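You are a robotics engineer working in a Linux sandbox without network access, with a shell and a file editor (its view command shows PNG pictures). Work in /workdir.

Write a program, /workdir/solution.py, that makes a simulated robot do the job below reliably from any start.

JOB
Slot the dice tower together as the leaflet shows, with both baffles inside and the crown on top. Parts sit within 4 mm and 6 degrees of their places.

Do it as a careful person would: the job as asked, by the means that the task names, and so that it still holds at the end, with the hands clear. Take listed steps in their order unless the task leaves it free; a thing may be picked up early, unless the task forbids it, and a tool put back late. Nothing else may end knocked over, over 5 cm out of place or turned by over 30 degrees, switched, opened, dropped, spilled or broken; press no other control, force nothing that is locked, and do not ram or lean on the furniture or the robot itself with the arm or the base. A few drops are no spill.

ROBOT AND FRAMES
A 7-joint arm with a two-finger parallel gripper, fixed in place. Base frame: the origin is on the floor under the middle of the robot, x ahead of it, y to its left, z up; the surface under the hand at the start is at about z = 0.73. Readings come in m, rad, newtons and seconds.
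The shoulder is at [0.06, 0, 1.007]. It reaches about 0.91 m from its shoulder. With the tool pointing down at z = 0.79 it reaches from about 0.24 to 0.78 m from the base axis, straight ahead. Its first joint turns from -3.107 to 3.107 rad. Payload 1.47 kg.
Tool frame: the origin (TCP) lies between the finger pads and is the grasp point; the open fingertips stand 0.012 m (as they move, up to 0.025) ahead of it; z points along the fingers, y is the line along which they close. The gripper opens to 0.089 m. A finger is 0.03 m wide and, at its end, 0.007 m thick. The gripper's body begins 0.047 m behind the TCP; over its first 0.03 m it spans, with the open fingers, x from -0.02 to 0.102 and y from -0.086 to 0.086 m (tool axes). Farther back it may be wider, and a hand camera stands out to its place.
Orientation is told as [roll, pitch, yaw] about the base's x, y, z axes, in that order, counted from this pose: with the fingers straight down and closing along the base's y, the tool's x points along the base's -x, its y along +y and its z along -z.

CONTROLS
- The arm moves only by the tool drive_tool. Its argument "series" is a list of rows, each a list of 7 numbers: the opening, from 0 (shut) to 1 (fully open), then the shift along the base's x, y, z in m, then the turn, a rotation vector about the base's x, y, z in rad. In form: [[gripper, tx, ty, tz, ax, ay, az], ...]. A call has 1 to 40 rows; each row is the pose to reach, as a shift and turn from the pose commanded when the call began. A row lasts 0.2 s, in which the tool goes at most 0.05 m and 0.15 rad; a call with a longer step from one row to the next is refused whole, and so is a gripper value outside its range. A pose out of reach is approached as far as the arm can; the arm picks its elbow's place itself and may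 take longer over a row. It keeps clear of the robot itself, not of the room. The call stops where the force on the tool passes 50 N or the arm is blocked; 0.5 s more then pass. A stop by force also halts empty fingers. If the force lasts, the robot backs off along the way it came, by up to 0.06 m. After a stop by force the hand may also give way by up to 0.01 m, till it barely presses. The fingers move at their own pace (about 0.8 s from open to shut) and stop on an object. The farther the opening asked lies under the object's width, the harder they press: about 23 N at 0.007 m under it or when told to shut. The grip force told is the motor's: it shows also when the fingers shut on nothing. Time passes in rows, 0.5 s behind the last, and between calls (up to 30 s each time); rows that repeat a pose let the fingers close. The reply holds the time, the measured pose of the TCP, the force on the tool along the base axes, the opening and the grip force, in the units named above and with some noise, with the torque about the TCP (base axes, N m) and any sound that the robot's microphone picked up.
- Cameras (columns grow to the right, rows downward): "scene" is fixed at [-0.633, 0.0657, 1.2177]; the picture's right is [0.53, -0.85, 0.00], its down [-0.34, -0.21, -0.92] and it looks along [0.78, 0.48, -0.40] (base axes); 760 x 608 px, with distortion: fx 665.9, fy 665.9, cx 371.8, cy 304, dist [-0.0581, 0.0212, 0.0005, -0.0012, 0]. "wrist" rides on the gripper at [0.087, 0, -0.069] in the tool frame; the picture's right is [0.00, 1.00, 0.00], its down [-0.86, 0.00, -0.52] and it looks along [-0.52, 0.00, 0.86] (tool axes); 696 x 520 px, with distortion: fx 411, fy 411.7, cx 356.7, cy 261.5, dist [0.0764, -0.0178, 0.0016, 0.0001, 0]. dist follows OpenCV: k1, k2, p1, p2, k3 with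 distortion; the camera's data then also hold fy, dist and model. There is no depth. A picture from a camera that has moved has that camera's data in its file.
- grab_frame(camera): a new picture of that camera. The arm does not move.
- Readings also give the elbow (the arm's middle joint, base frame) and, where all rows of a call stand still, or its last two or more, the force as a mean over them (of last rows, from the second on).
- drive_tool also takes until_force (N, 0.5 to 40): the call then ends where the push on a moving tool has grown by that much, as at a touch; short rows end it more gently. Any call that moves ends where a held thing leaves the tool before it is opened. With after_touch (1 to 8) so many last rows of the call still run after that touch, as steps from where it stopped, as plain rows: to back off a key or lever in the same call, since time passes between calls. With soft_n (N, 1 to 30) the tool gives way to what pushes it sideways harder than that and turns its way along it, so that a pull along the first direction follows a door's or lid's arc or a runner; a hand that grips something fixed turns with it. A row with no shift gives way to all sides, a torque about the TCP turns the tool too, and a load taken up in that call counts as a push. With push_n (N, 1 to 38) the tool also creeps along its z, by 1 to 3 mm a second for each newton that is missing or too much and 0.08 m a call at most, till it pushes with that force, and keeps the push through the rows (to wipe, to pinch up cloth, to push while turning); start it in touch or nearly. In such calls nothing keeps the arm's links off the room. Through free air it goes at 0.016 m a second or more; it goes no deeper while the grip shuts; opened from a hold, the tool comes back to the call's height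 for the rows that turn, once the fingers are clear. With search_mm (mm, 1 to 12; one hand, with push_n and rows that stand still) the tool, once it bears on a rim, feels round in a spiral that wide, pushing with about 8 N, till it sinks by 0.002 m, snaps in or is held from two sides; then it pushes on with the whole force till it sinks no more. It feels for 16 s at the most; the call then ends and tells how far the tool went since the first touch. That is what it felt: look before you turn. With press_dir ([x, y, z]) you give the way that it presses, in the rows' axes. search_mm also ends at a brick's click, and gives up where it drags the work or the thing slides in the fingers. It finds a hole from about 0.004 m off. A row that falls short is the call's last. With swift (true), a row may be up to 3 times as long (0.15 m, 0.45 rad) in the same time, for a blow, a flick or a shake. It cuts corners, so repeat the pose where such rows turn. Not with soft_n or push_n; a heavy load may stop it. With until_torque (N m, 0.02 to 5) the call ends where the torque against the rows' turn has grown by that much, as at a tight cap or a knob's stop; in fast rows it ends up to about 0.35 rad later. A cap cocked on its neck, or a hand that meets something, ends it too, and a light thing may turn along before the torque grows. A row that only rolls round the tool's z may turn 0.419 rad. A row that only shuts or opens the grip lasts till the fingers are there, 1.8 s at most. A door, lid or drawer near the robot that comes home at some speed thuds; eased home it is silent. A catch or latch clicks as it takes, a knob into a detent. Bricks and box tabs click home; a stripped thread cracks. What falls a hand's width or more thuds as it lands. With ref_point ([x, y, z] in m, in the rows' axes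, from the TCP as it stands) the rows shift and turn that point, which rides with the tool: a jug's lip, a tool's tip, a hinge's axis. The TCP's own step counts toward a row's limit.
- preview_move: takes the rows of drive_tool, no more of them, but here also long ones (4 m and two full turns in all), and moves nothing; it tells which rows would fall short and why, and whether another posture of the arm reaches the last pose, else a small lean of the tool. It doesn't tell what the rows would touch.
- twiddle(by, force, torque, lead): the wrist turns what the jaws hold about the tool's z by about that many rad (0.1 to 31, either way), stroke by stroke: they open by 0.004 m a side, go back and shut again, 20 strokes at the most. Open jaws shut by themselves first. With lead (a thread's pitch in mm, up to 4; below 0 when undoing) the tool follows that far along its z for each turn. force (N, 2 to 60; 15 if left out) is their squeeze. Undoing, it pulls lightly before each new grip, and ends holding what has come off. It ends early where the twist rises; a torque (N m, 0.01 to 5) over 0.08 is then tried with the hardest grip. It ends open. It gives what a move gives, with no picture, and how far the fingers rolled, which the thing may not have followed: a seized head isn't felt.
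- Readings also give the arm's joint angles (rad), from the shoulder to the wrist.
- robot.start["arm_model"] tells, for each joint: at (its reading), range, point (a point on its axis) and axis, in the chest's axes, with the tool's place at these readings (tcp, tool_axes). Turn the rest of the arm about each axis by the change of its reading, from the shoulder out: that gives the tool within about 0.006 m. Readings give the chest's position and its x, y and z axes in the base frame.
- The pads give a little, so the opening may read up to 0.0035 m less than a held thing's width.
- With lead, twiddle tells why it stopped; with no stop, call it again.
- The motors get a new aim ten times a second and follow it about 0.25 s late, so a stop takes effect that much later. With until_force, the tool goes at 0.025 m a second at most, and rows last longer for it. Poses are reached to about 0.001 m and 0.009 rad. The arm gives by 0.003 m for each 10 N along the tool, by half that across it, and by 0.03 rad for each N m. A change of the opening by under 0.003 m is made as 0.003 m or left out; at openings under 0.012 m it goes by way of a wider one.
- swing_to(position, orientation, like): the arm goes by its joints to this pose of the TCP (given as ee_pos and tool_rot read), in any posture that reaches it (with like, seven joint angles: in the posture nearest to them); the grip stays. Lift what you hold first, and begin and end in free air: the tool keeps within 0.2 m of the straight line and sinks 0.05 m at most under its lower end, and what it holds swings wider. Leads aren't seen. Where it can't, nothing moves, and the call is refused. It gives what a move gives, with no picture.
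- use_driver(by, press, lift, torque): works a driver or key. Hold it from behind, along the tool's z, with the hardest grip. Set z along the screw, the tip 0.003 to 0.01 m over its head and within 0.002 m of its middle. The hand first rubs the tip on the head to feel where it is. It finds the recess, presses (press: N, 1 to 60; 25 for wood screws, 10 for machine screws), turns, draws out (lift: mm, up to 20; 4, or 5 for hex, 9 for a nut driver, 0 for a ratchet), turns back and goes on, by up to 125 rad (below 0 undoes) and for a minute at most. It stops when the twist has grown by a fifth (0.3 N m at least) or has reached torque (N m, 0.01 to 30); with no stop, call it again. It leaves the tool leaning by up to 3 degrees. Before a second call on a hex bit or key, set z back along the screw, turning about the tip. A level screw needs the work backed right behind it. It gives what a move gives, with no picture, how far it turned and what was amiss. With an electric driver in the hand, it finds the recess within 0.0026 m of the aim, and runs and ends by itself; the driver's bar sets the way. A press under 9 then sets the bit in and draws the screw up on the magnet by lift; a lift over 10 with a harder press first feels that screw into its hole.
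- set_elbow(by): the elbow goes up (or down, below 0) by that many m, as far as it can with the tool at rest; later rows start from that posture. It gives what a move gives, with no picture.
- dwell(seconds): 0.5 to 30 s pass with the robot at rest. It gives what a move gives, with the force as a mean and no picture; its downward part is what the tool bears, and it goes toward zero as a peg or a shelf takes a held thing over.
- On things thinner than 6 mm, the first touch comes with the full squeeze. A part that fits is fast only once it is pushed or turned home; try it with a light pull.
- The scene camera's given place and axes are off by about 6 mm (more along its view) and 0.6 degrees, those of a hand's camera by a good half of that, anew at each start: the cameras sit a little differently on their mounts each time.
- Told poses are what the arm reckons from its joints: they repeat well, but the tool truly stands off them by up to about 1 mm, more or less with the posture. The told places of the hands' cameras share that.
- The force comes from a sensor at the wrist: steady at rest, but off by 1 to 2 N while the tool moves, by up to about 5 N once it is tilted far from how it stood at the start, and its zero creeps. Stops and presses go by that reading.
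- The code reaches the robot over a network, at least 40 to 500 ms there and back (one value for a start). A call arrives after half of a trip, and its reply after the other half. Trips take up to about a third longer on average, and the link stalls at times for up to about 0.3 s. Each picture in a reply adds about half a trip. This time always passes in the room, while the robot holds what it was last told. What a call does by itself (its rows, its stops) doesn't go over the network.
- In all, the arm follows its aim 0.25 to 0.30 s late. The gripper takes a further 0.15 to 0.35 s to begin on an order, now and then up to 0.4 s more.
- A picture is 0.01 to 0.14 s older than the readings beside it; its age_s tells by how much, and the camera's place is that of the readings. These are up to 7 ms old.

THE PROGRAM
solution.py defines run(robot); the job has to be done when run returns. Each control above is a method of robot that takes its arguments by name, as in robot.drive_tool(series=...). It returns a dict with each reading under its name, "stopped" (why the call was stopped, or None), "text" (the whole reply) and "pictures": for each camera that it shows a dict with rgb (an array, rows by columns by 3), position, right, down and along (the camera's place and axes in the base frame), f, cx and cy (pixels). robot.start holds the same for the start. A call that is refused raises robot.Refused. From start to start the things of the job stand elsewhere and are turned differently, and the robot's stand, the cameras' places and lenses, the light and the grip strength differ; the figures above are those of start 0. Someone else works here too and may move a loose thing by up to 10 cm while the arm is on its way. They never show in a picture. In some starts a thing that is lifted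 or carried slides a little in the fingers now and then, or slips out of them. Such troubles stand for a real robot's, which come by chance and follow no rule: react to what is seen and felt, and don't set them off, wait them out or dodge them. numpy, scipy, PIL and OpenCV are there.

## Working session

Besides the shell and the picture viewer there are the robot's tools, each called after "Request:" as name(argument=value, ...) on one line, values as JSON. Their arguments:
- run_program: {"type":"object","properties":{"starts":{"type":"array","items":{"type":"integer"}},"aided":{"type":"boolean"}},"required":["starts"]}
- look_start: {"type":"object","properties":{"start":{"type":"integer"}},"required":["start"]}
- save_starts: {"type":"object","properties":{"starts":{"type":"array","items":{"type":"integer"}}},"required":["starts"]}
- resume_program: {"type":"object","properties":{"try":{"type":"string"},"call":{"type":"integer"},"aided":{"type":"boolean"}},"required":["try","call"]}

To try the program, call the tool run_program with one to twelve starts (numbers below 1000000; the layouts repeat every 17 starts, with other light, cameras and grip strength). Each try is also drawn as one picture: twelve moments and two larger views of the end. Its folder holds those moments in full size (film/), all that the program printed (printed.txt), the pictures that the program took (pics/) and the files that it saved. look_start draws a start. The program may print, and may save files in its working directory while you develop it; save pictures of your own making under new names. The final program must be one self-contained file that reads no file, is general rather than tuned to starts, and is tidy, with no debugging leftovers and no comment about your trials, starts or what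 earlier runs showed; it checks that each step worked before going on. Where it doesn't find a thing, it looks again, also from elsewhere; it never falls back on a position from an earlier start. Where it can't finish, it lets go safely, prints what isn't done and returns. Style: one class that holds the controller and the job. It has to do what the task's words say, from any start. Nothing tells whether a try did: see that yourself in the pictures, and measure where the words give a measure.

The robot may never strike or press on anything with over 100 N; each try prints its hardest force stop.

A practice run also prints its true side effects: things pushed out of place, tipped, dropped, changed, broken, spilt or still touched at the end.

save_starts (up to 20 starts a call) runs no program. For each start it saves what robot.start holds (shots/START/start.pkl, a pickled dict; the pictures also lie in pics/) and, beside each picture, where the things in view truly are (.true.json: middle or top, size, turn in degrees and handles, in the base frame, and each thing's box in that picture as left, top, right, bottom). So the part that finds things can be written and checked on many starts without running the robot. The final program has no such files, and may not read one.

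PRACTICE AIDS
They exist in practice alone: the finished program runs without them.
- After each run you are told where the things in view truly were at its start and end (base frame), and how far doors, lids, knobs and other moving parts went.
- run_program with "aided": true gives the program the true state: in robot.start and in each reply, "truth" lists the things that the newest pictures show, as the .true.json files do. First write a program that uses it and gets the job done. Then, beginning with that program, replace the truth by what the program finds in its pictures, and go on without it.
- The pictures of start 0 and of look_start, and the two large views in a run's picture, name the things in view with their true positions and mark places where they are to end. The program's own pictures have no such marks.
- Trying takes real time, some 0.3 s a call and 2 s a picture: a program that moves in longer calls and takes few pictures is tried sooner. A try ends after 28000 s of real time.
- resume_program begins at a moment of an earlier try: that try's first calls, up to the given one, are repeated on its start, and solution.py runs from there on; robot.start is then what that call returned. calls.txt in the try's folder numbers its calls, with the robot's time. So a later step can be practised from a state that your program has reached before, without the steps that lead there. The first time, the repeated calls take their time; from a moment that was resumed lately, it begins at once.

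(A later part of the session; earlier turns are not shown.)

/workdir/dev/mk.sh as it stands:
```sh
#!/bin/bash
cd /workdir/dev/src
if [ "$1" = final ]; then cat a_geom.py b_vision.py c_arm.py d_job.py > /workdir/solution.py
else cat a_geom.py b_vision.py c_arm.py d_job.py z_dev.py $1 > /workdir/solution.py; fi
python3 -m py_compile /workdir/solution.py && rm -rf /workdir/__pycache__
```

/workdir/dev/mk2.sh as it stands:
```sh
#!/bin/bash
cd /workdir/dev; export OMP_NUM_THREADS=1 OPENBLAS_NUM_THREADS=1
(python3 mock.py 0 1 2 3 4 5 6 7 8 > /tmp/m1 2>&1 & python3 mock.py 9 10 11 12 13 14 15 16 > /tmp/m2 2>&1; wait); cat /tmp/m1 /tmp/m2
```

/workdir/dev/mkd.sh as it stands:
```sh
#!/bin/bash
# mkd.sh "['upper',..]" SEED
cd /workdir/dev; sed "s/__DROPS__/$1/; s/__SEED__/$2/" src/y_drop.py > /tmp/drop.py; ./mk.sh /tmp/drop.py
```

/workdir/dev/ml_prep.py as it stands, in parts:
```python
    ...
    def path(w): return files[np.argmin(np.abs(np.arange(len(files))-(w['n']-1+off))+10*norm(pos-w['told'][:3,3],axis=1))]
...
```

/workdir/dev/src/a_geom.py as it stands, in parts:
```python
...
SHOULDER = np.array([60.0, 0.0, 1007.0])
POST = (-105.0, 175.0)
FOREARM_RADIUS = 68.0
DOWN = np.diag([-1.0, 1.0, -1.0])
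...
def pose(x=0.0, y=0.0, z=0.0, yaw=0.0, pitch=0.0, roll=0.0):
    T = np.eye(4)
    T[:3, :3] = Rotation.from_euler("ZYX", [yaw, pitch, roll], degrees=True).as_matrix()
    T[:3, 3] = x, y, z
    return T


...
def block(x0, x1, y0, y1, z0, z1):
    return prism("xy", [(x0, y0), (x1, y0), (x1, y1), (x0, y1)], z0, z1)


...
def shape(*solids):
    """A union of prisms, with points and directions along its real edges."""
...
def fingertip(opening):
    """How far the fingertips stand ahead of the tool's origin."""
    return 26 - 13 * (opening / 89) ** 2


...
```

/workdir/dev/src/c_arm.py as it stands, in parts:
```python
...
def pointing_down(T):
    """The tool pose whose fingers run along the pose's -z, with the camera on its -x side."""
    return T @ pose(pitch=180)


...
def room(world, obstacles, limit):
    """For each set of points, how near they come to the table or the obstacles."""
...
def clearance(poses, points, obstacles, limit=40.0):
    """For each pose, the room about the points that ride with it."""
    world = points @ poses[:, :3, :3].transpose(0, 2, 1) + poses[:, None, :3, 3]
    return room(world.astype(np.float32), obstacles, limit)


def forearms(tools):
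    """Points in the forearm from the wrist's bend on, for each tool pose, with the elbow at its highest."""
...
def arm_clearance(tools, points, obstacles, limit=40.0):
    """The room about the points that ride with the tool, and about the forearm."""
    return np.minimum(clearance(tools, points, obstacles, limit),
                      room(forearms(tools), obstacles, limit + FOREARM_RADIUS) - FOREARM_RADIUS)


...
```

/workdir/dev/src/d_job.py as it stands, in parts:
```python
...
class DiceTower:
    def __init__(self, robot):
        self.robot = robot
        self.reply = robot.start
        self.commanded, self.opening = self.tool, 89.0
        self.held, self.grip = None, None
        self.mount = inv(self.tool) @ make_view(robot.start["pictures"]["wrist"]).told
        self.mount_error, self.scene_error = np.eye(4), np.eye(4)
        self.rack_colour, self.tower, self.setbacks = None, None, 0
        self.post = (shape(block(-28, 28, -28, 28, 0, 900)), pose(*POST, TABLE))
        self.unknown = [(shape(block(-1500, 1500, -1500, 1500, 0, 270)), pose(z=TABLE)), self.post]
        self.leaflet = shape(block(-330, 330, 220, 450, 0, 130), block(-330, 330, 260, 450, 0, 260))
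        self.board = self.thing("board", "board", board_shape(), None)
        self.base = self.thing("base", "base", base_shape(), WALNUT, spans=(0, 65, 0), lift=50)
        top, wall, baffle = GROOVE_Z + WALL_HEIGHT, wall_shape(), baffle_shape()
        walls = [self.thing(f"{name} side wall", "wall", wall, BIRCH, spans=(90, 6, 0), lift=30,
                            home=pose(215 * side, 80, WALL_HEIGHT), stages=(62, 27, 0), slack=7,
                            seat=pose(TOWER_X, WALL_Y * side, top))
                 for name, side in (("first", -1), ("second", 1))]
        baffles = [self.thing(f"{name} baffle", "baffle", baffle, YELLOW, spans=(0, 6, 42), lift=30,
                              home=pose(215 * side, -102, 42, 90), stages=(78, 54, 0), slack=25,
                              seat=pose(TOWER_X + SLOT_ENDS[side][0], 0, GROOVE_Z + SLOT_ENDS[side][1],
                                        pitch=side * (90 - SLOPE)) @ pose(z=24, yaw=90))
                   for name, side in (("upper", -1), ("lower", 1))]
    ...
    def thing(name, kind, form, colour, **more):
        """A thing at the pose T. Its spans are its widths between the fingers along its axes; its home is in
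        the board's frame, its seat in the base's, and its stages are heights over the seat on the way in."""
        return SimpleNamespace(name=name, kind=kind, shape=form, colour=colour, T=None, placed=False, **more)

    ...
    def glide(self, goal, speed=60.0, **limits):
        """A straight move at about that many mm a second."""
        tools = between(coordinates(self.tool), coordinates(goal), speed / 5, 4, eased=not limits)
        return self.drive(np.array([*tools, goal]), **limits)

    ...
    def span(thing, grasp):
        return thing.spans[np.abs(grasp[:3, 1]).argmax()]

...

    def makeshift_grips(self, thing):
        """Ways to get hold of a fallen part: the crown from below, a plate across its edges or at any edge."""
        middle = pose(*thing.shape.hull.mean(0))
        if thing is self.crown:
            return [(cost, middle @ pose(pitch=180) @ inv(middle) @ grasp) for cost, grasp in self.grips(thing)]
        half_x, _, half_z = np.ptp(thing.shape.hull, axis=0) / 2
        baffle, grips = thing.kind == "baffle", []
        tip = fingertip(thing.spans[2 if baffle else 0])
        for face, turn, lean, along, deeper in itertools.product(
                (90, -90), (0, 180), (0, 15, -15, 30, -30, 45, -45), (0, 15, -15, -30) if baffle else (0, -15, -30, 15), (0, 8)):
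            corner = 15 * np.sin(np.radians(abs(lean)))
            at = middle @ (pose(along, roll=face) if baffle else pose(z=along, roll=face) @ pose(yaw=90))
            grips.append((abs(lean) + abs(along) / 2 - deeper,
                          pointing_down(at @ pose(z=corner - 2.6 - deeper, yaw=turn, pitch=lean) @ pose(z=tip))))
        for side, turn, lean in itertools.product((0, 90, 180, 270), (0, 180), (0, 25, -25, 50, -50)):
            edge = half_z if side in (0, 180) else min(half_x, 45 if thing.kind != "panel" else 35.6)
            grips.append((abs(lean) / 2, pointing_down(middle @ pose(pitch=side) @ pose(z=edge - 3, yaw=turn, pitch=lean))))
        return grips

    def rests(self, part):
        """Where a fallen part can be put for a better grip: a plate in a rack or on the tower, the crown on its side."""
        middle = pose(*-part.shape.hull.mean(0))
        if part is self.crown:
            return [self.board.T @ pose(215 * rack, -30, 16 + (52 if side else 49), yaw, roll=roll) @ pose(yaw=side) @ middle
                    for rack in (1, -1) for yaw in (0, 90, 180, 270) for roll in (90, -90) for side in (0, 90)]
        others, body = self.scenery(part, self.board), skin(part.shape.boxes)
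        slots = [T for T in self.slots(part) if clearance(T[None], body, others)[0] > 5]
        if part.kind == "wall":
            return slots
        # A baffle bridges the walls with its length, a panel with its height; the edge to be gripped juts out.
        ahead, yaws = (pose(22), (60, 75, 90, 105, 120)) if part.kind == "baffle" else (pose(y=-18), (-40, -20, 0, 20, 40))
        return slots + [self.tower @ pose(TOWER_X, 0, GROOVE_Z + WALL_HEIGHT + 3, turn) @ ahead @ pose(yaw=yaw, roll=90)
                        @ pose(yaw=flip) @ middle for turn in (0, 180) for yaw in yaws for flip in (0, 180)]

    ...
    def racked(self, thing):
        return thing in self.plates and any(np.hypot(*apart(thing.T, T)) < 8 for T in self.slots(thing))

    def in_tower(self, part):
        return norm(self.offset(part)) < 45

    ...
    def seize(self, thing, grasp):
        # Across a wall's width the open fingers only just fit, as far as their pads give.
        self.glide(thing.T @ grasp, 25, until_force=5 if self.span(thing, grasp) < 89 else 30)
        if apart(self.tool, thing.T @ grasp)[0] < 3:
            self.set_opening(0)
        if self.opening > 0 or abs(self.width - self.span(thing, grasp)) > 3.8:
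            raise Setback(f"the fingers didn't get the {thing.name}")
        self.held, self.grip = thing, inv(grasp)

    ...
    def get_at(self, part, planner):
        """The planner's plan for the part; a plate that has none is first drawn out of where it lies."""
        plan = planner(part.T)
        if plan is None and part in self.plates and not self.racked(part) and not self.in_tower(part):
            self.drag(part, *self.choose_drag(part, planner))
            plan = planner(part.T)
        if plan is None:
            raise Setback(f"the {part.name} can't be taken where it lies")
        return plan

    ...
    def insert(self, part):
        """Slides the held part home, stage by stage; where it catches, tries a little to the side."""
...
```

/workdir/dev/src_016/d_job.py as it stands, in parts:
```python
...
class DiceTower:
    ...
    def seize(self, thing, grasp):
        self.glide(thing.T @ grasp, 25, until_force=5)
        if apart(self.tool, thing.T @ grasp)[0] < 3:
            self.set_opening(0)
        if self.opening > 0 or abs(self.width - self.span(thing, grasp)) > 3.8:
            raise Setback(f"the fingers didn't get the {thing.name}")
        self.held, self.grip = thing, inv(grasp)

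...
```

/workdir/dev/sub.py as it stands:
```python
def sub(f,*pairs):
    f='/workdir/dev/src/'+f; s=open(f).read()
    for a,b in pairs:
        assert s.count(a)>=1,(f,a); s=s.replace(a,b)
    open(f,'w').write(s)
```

Request:
resume_program(try="020_start25", call=76)

```text
start 25: the program ran to its end; ended at 276 s after 9 calls; force stops 1, the hardest at 50 N; side effects: none; picture: runs/021_start25/film.png
truly, at the start (base frame, m): dice tower base middle [0.083, 0.525, 0.772], turned 107.0 degrees; slotted side wall middle [-0.157, 0.575, 0.844], turned 0.0 degrees; slotted side wall middle [0.273, 0.575, 0.844], turned 0.0 degrees; yellow baffle middle [-0.157, 0.393, 0.76], turned 0.0 degrees; yellow baffle middle [0.273, 0.393, 0.76], turned 0.0 degrees; blue end panel middle [-0.157, 0.505, 0.832], turned 0.0 degrees; red end panel middle [0.273, 0.505, 0.806], turned 0.0 degrees; tower crown middle [0.063, 0.323, 0.755], turned 19.0 degrees; green felt board middle [0.058, 0.495, 0.742], turned 0.0 degrees
truly, at the end (base frame, m): dice tower base middle [0.085, 0.529, 0.772], turned 108.0 degrees; slotted side wall middle [-0.155, 0.577, 0.844], turned 1.0 degrees; slotted side wall middle [0.234, 0.648, 0.742], turned -88.0 degrees; yellow baffle middle [-0.154, 0.395, 0.76], turned 0.0 degrees; yellow baffle middle [0.276, 0.399, 0.76], turned 1.0 degrees; blue end panel middle [-0.155, 0.507, 0.832], turned 1.0 degrees; red end panel middle [0.275, 0.511, 0.806], turned 1.0 degrees; tower crown middle [0.067, 0.327, 0.755], turned 19.0 degrees; dice tower leaflet middle [0.17, 0.807, 0.863], turned 1.0 degrees; blue card deck middle [0.458, 0.58, 0.739], turned 4.0 degrees; green felt board middle [0.06, 0.499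, 0.742], turned 1.0 degrees; red mailer left lid wing middle [0.571, 0.587, 0.731], turned to 0.0 degrees (shut 90.0, open 0.0); red mailer left inner wall middle [0.477, 0.402, 0.731], turned to 0.0 degrees (shut 90.0, open 0.0)
truly, parts that move: red mailer left inner wall turns from 90 (shut) to 0 (open) degrees: 0 at the start, 0 to 0 on the way, 0 at the end; red mailer left lid wing turns from 90 (shut) to 0 (open) degrees: 0 at the start, 0 to 0 on the way, 0 at the end
touch [232.8, 641.1, 759.2] [-0.2, 1.3, 1.2] 88.9 stopped in row 12: the force on the tool
10 [232.8, 642.2, 758.8] [-2.4, -0.8, 9.9] 89.3 
16 [232.9, 642.2, 758.3] [-2.9, -2.1, 16.7] 89.3 
24 [232.9, 642.5, 757.9] [-4.5, -5.9, 24.0] 89.3 
32 [232.6, 642.1, 757.4] [-6.0, -8.6, 32.3] 89.3 
up [232.6, 642.1, 757.5] [-5.9, -8.0, 31.4] 89.3 
shut [234.6, 649.2, 769.7] [-1.7, 0.4, 4.6] 33.4 stopped in row 1: the force on the tool 
lift [234.6, 648.1, 807.4] [-0.4, 0.2, -0.4] 0.0
```

```bash
cd /workdir/dev; cat > /tmp/e4.py <<'EOF'
import sys,re; sys.path.insert(0,'/workdir/dev')
from sub import sub
sub('d_job.py',
('''        # Across a wall's width the open fingers only just fit, as far as their pads give.
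        self.glide(thing.T @ grasp, 25, until_force=5 if self.span(thing, grasp) < 89 else 30)
''','''        self.glide(thing.T @ grasp, 25, until_force=5)
'''),
('spans=(90, 6, 0)','spans=(0, 6, 0)'),
('''        if plan is None and part in self.plates and not self.racked(part) and not self.in_tower(part):''',
'''        if plan is None and part.kind in ("baffle", "panel") and not self.racked(part) and not self.in_tower(part):'''),
('''"""The planner's plan for the part; a plate that has none is first drawn out of where it lies."""''',
'''"""The planner's plan for the part; a baffle or panel that has none is first drawn out of where it lies."""'''))
s=open('/workdir/dev/src/d_job.py').read()
a=s.index('    def makeshift_grips('); b=s.index('    def rests(')
s=s[:a]+'''    def makeshift_grips(self, thing):
        """Ways to get hold of a fallen part: the crown from below, a plate at any edge or across two edges."""
        middle = pose(*thing.shape.hull.mean(0))
        if thing is self.crown:
            return [(cost, middle @ pose(pitch=180) @ inv(middle) @ grasp) for cost, grasp in self.grips(thing)]
        half_x, _, half_z = np.ptp(thing.shape.hull, axis=0) / 2
        grips = []
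        for side, turn, lean in itertools.product((0, 90, 180, 270), (0, 180), (0, 25, -25, 50, -50)):
            edge = half_z if side in (0, 180) else 35.6 if thing.kind == "panel" else min(half_x, 45)
            at = middle @ pose(pitch=side) @ pose(z=edge - 3, yaw=turn, pitch=lean)
            grips.append((abs(lean) / 2, pointing_down(at)))
        if thing.kind == "wall":  # It is wider than the fingers open.
            return grips
        baffle = thing.kind == "baffle"
        tip = fingertip(thing.spans[2 if baffle else 0])
        for face, turn, lean, along, deeper in itertools.product(
                (90, -90), (0, 180), (0, 15, -15, 30, -30, 45, -45), (0, 15, -15, -30), (0, 8)):
            at = middle @ (pose(along, roll=face) if baffle else pose(z=along, roll=face) @ pose(yaw=90))
            height = 15 * np.sin(np.radians(abs(lean))) - 2.6 - deeper
            grips.append((abs(lean) + abs(along) / 2 - deeper,
                          pointing_down(at @ pose(z=height, yaw=turn, pitch=lean) @ pose(z=tip))))
        return grips

'''+s[b:]
open('/workdir/dev/src/d_job.py','w').write(s)
EOF
python3 /tmp/e4.py; ./mkd.sh "['upper','lower','blue','red','crown']" 0; (time ./mk2.sh) 2>&1 | cut -c1-230
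```

```text
0 the lower baffle can't be taken where it lies ['upper baffle'] base [-42, 54, 89] -> [15, 40, 166] crown [81, -183, -122] ease 19 leans 0/52/50 0/-24/30 0/-16/30 0/3/30 rows 1221 calls 91 pics 31 reach 12 cpu 13
1 ok base [0, 55, 0] -> [0, -5, 166] crown [-63, -170, -117]  leans 0/52/50 24/-19/30 24/-11/30 0/3/30 0/3/30 0/-24/30 0/-24/30 0/35/45 rows 2452 calls 180 pics 58 reach 14 cpu 42
2 ok base [0, 55, 0] -> [15, 25, 180] crown [65, -175, 24]  leans 0/52/50 24/-19/30 32/-10/30 0/3/30 0/3/30 8/-22/30 0/-24/30 0/35/45 rows 2415 calls 177 pics 58 reach 11 cpu 30
3 the lower baffle can't be taken where it lies ['upper baffle'] base [0, 55, 0] -> [0, 55, 166] crown [-15, -140, 9] ease 20 leans 0/52/50 0/-24/30 0/-16/30 0/3/30 rows 1198 calls 92 pics 31 reach 46 cpu 14
4 the lower baffle can't be taken where it lies ['upper baffle'] base [-34, 112, -180] -> [0, 70, 166] crown [84, -113, 102] ease 25 leans 0/52/50 0/-24/30 0/-16/30 0/3/30 rows 1123 calls 86 pics 31 reach 15 cpu 13
5 ok base [0, 53, 0] -> [-15, 25, 180] crown [-38, -102, 86]  leans 0/52/50 16/-21/30 24/-11/30 0/3/30 0/3/30 8/-22/30 0/-24/30 0/35/45 rows 2363 calls 177 pics 58 reach 11 cpu 50
6 the lower baffle can't be taken where it lies ['upper baffle'] base [-19, 84, 166] -> [0, 55, 166] crown [74, -182, 134] ease 25 leans 0/52/50 0/-24/30 0/-16/30 0/3/30 rows 1102 calls 88 pics 31 reach 24 cpu 13
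7 ok base [0, 55, 0] -> [30, 70, 0] crown [45, -87, -42]  leans 0/52/50 0/-24/30 8/-22/30 0/3/30 0/3/30 8/-22/30 8/-22/30 0/35/45 rows 2317 calls 178 pics 58 reach 7 cpu 27
8 the lower baffle can't be taken where it lies ['upper baffle'] base [25, 30, 107] -> [15, 25, 166] crown [5, -172, 19] ease 21 leans 0/52/50 0/-24/30 0/-16/30 0/3/30 rows 1135 calls 90 pics 31 reach 27 cpu 14
9 the lower baffle can't be taken where it lies ['upper baffle'] base [0, 55, 0] -> [0, 55, 166] crown [77, -120, 165] ease 25 leans 0/52/50 0/-24/30 0/-16/30 0/3/30 rows 1186 calls 88 pics 31 reach 37 cpu 15
10 ok base [0, 55, 0] -> [15, -35, 14] crown [40, -186, -100]  leans 0/52/50 16/-13/30 0/-24/30 0/3/30 0/3/30 0/-24/30 0/-24/30 0/35/45 rows 2183 calls 169 pics 58 reach 17 cpu 45
11 the lower baffle can't be taken where it lies ['upper baffle'] base [0, 55, 0] -> [0, 55, 166] crown [-8, -160, 102] ease 25 leans 0/52/50 0/-24/30 0/-16/30 0/3/30 rows 1184 calls 89 pics 31 reach 41 cpu 15
12 ok base [0, 55, 0] -> [15, 55, 180] crown [-22, -135, 141]  leans 0/52/50 0/-24/30 16/-13/30 0/3/30 0/3/30 8/-22/30 8/-22/30 0/35/45 rows 2417 calls 177 pics 58 reach 9 cpu 61
13 ok base [0, 55, 0] -> [15, 25, 180] crown [3, -139, 26]  leans 0/52/50 24/-19/30 32/-10/30 0/3/30 0/3/30 8/-22/30 0/-24/30 0/35/45 rows 2413 calls 177 pics 58 reach 11 cpu 37
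14 the lower baffle can't be taken where it lies ['upper baffle'] base [-10, 81, 13] -> [0, 70, 180] crown [51, -83, -175] ease 21 leans 0/52/50 0/-24/30 0/-16/30 0/3/30 rows 1199 calls 90 pics 31 reach 32 cpu 26
15 the lower baffle can't be taken where it lies ['upper baffle'] base [-7, 46, -167] -> [15, 55, 166] crown [60, -128, 50] ease 20 leans 0/52/50 0/-24/30 0/-16/30 0/3/30 rows 1199 calls 92 pics 31 reach 40 cpu 13
16 the lower baffle can't be taken where it lies ['upper baffle'] base [0, 55, 0] -> [15, 70, 166] crown [-46, -81, -96] ease 12 leans 0/52/50 0/-24/30 0/-16/30 0/3/30 rows 1229 calls 92 pics 31 reach 38 cpu 23

real	3m56.305s
user	7m29.060s
sys	0m0.665s
```

```bash
cd /workdir/dev; cat > /tmp/e5.py <<'EOF'
import sys,re; sys.path.insert(0,'/workdir/dev')
from sub import sub
sub('c_arm.py',
('''    """The room about the points that ride with the tool, and about the forearm."""
    return np.minimum(clearance(tools, points, obstacles, limit),
                      room(forearms(tools), obstacles, limit + FOREARM_RADIUS) - FOREARM_RADIUS)
''','''    """The room about the points that ride with the tool, and about the forearm, which swings round the post."""
    low = [(form, T) for form, T in obstacles if form.hull[1, 2] < POST_HEIGHT]
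    return np.minimum(clearance(tools, points, obstacles, limit),
                      room(forearms(tools), low, limit + FOREARM_RADIUS) - FOREARM_RADIUS)
'''))
sub('a_geom.py',('POST = (-105.0, 175.0)\n','POST, POST_HEIGHT = (-105.0, 175.0), 900.0\n'))
sub('d_job.py',('block(-28, 28, -28, 28, 0, 900)','block(-28, 28, -28, 28, 0, POST_HEIGHT)'))
EOF
python3 /tmp/e5.py; ./mkd.sh "['upper','lower','blue','red','crown']" 0; (time ./mk2.sh) 2>&1 | cut -c1-230
```

```text
0 ok base [-42, 54, 89] -> [15, 40, 166] crown [81, -183, -122]  leans 0/52/50 0/-24/30 0/-16/30 0/3/30 0/3/30 0/-24/30 0/-24/30 0/35/45 rows 2379 calls 182 pics 58 reach 12 cpu 34
1 ok base [0, 55, 0] -> [0, -5, 166] crown [-63, -170, -117]  leans 0/52/50 24/-19/30 24/-11/30 0/3/30 0/3/30 0/-24/30 0/-24/30 0/35/45 rows 2452 calls 180 pics 58 reach 14 cpu 43
2 ok base [0, 55, 0] -> [15, 25, 180] crown [65, -175, 24]  leans 0/52/50 24/-19/30 32/-10/30 0/3/30 0/3/30 8/-22/30 0/-24/30 0/35/45 rows 2413 calls 179 pics 58 reach 11 cpu 29
3 ok base [0, 55, 0] -> [0, 55, 166] crown [-15, -140, 9]  leans 0/52/50 0/-24/30 0/-16/30 0/3/30 0/3/30 0/-24/30 0/-24/30 0/35/45 rows 2393 calls 182 pics 58 reach 43 cpu 43
4 ok base [-34, 112, -180] -> [0, 70, 166] crown [84, -113, 102]  leans 0/52/50 0/-24/30 0/-16/30 0/3/30 0/3/30 0/-24/30 0/-24/30 0/35/45 rows 2242 calls 173 pics 58 reach 15 cpu 40
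5 ok base [0, 53, 0] -> [-15, 25, 180] crown [-38, -102, 86]  leans 0/52/50 16/-21/30 24/-11/30 0/3/30 0/3/30 8/-22/30 0/-24/30 0/35/45 rows 2356 calls 177 pics 58 reach 11 cpu 53
6 ok base [-19, 84, 166] -> [0, 55, 166] crown [74, -182, 134]  leans 0/52/50 0/-24/30 0/-16/30 0/3/30 0/3/30 0/-24/30 0/-24/30 0/35/45 rows 2249 calls 177 pics 58 reach 17 cpu 40
7 ok base [0, 55, 0] -> [30, 70, 0] crown [45, -87, -42]  leans 0/52/50 0/-24/30 8/-22/30 0/3/30 0/3/30 16/-21/30 8/-22/30 0/35/45 rows 2247 calls 176 pics 58 reach 7 cpu 22
8 ok base [25, 30, 107] -> [15, 25, 166] crown [5, -172, 19]  leans 0/52/50 0/-24/30 0/-16/30 0/3/30 0/3/30 0/-24/30 0/-24/30 0/35/45 rows 2335 calls 180 pics 58 reach 27 cpu 33
9 ok base [0, 55, 0] -> [0, 55, 166] crown [77, -120, 165]  leans 0/52/50 0/-24/30 0/-16/30 0/3/30 0/3/30 0/-24/30 0/-24/30 0/35/45 rows 2345 calls 177 pics 58 reach 36 cpu 40
10 ok base [0, 55, 0] -> [15, -35, 14] crown [40, -186, -100]  leans 0/52/50 16/-13/30 0/-24/30 0/3/30 0/3/30 0/-24/30 0/-24/30 0/35/45 rows 2183 calls 169 pics 58 reach 17 cpu 45
11 ok base [0, 55, 0] -> [0, 55, 166] crown [-8, -160, 102]  leans 0/52/50 0/-24/30 0/-16/30 0/3/30 0/3/30 0/-24/30 0/-24/30 0/35/45 rows 2375 calls 179 pics 58 reach 41 cpu 43
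12 ok base [0, 55, 0] -> [15, 55, 180] crown [-22, -135, 141]  leans 0/52/50 0/-24/30 16/-13/30 0/3/30 0/3/30 8/-22/30 8/-22/30 0/35/45 rows 2410 calls 179 pics 58 reach 9 cpu 59
13 ok base [0, 55, 0] -> [15, 25, 180] crown [3, -139, 26]  leans 0/52/50 24/-19/30 32/-10/30 0/3/30 0/3/30 8/-22/30 0/-24/30 0/35/45 rows 2415 calls 179 pics 58 reach 11 cpu 38
14 ok base [-10, 81, 13] -> [0, 70, 180] crown [51, -83, -175]  leans 0/52/50 0/-24/30 0/-16/30 0/3/30 0/3/30 0/-24/30 0/-24/30 0/35/45 rows 2348 calls 179 pics 58 reach 32 cpu 48
15 ok base [-7, 46, -167] -> [15, 55, 166] crown [60, -128, 50]  leans 0/52/50 0/-24/30 0/-16/30 0/3/30 0/3/30 0/-24/30 0/-24/30 0/35/45 rows 2407 calls 183 pics 58 reach 33 cpu 38
16 ok base [0, 55, 0] -> [15, 70, 166] crown [-46, -81, -96]  leans 0/52/50 0/-24/30 0/-16/30 0/3/30 0/3/30 0/-24/30 0/-24/30 0/35/45 rows 2460 calls 186 pics 58 reach 20 cpu 54

real	6m7.057s
user	11m39.824s
sys	0m0.618s
```

```bash
cd /workdir/dev; ./mk.sh; rm -rf src_022; cp -r src src_022
```

```text
(no output)
```

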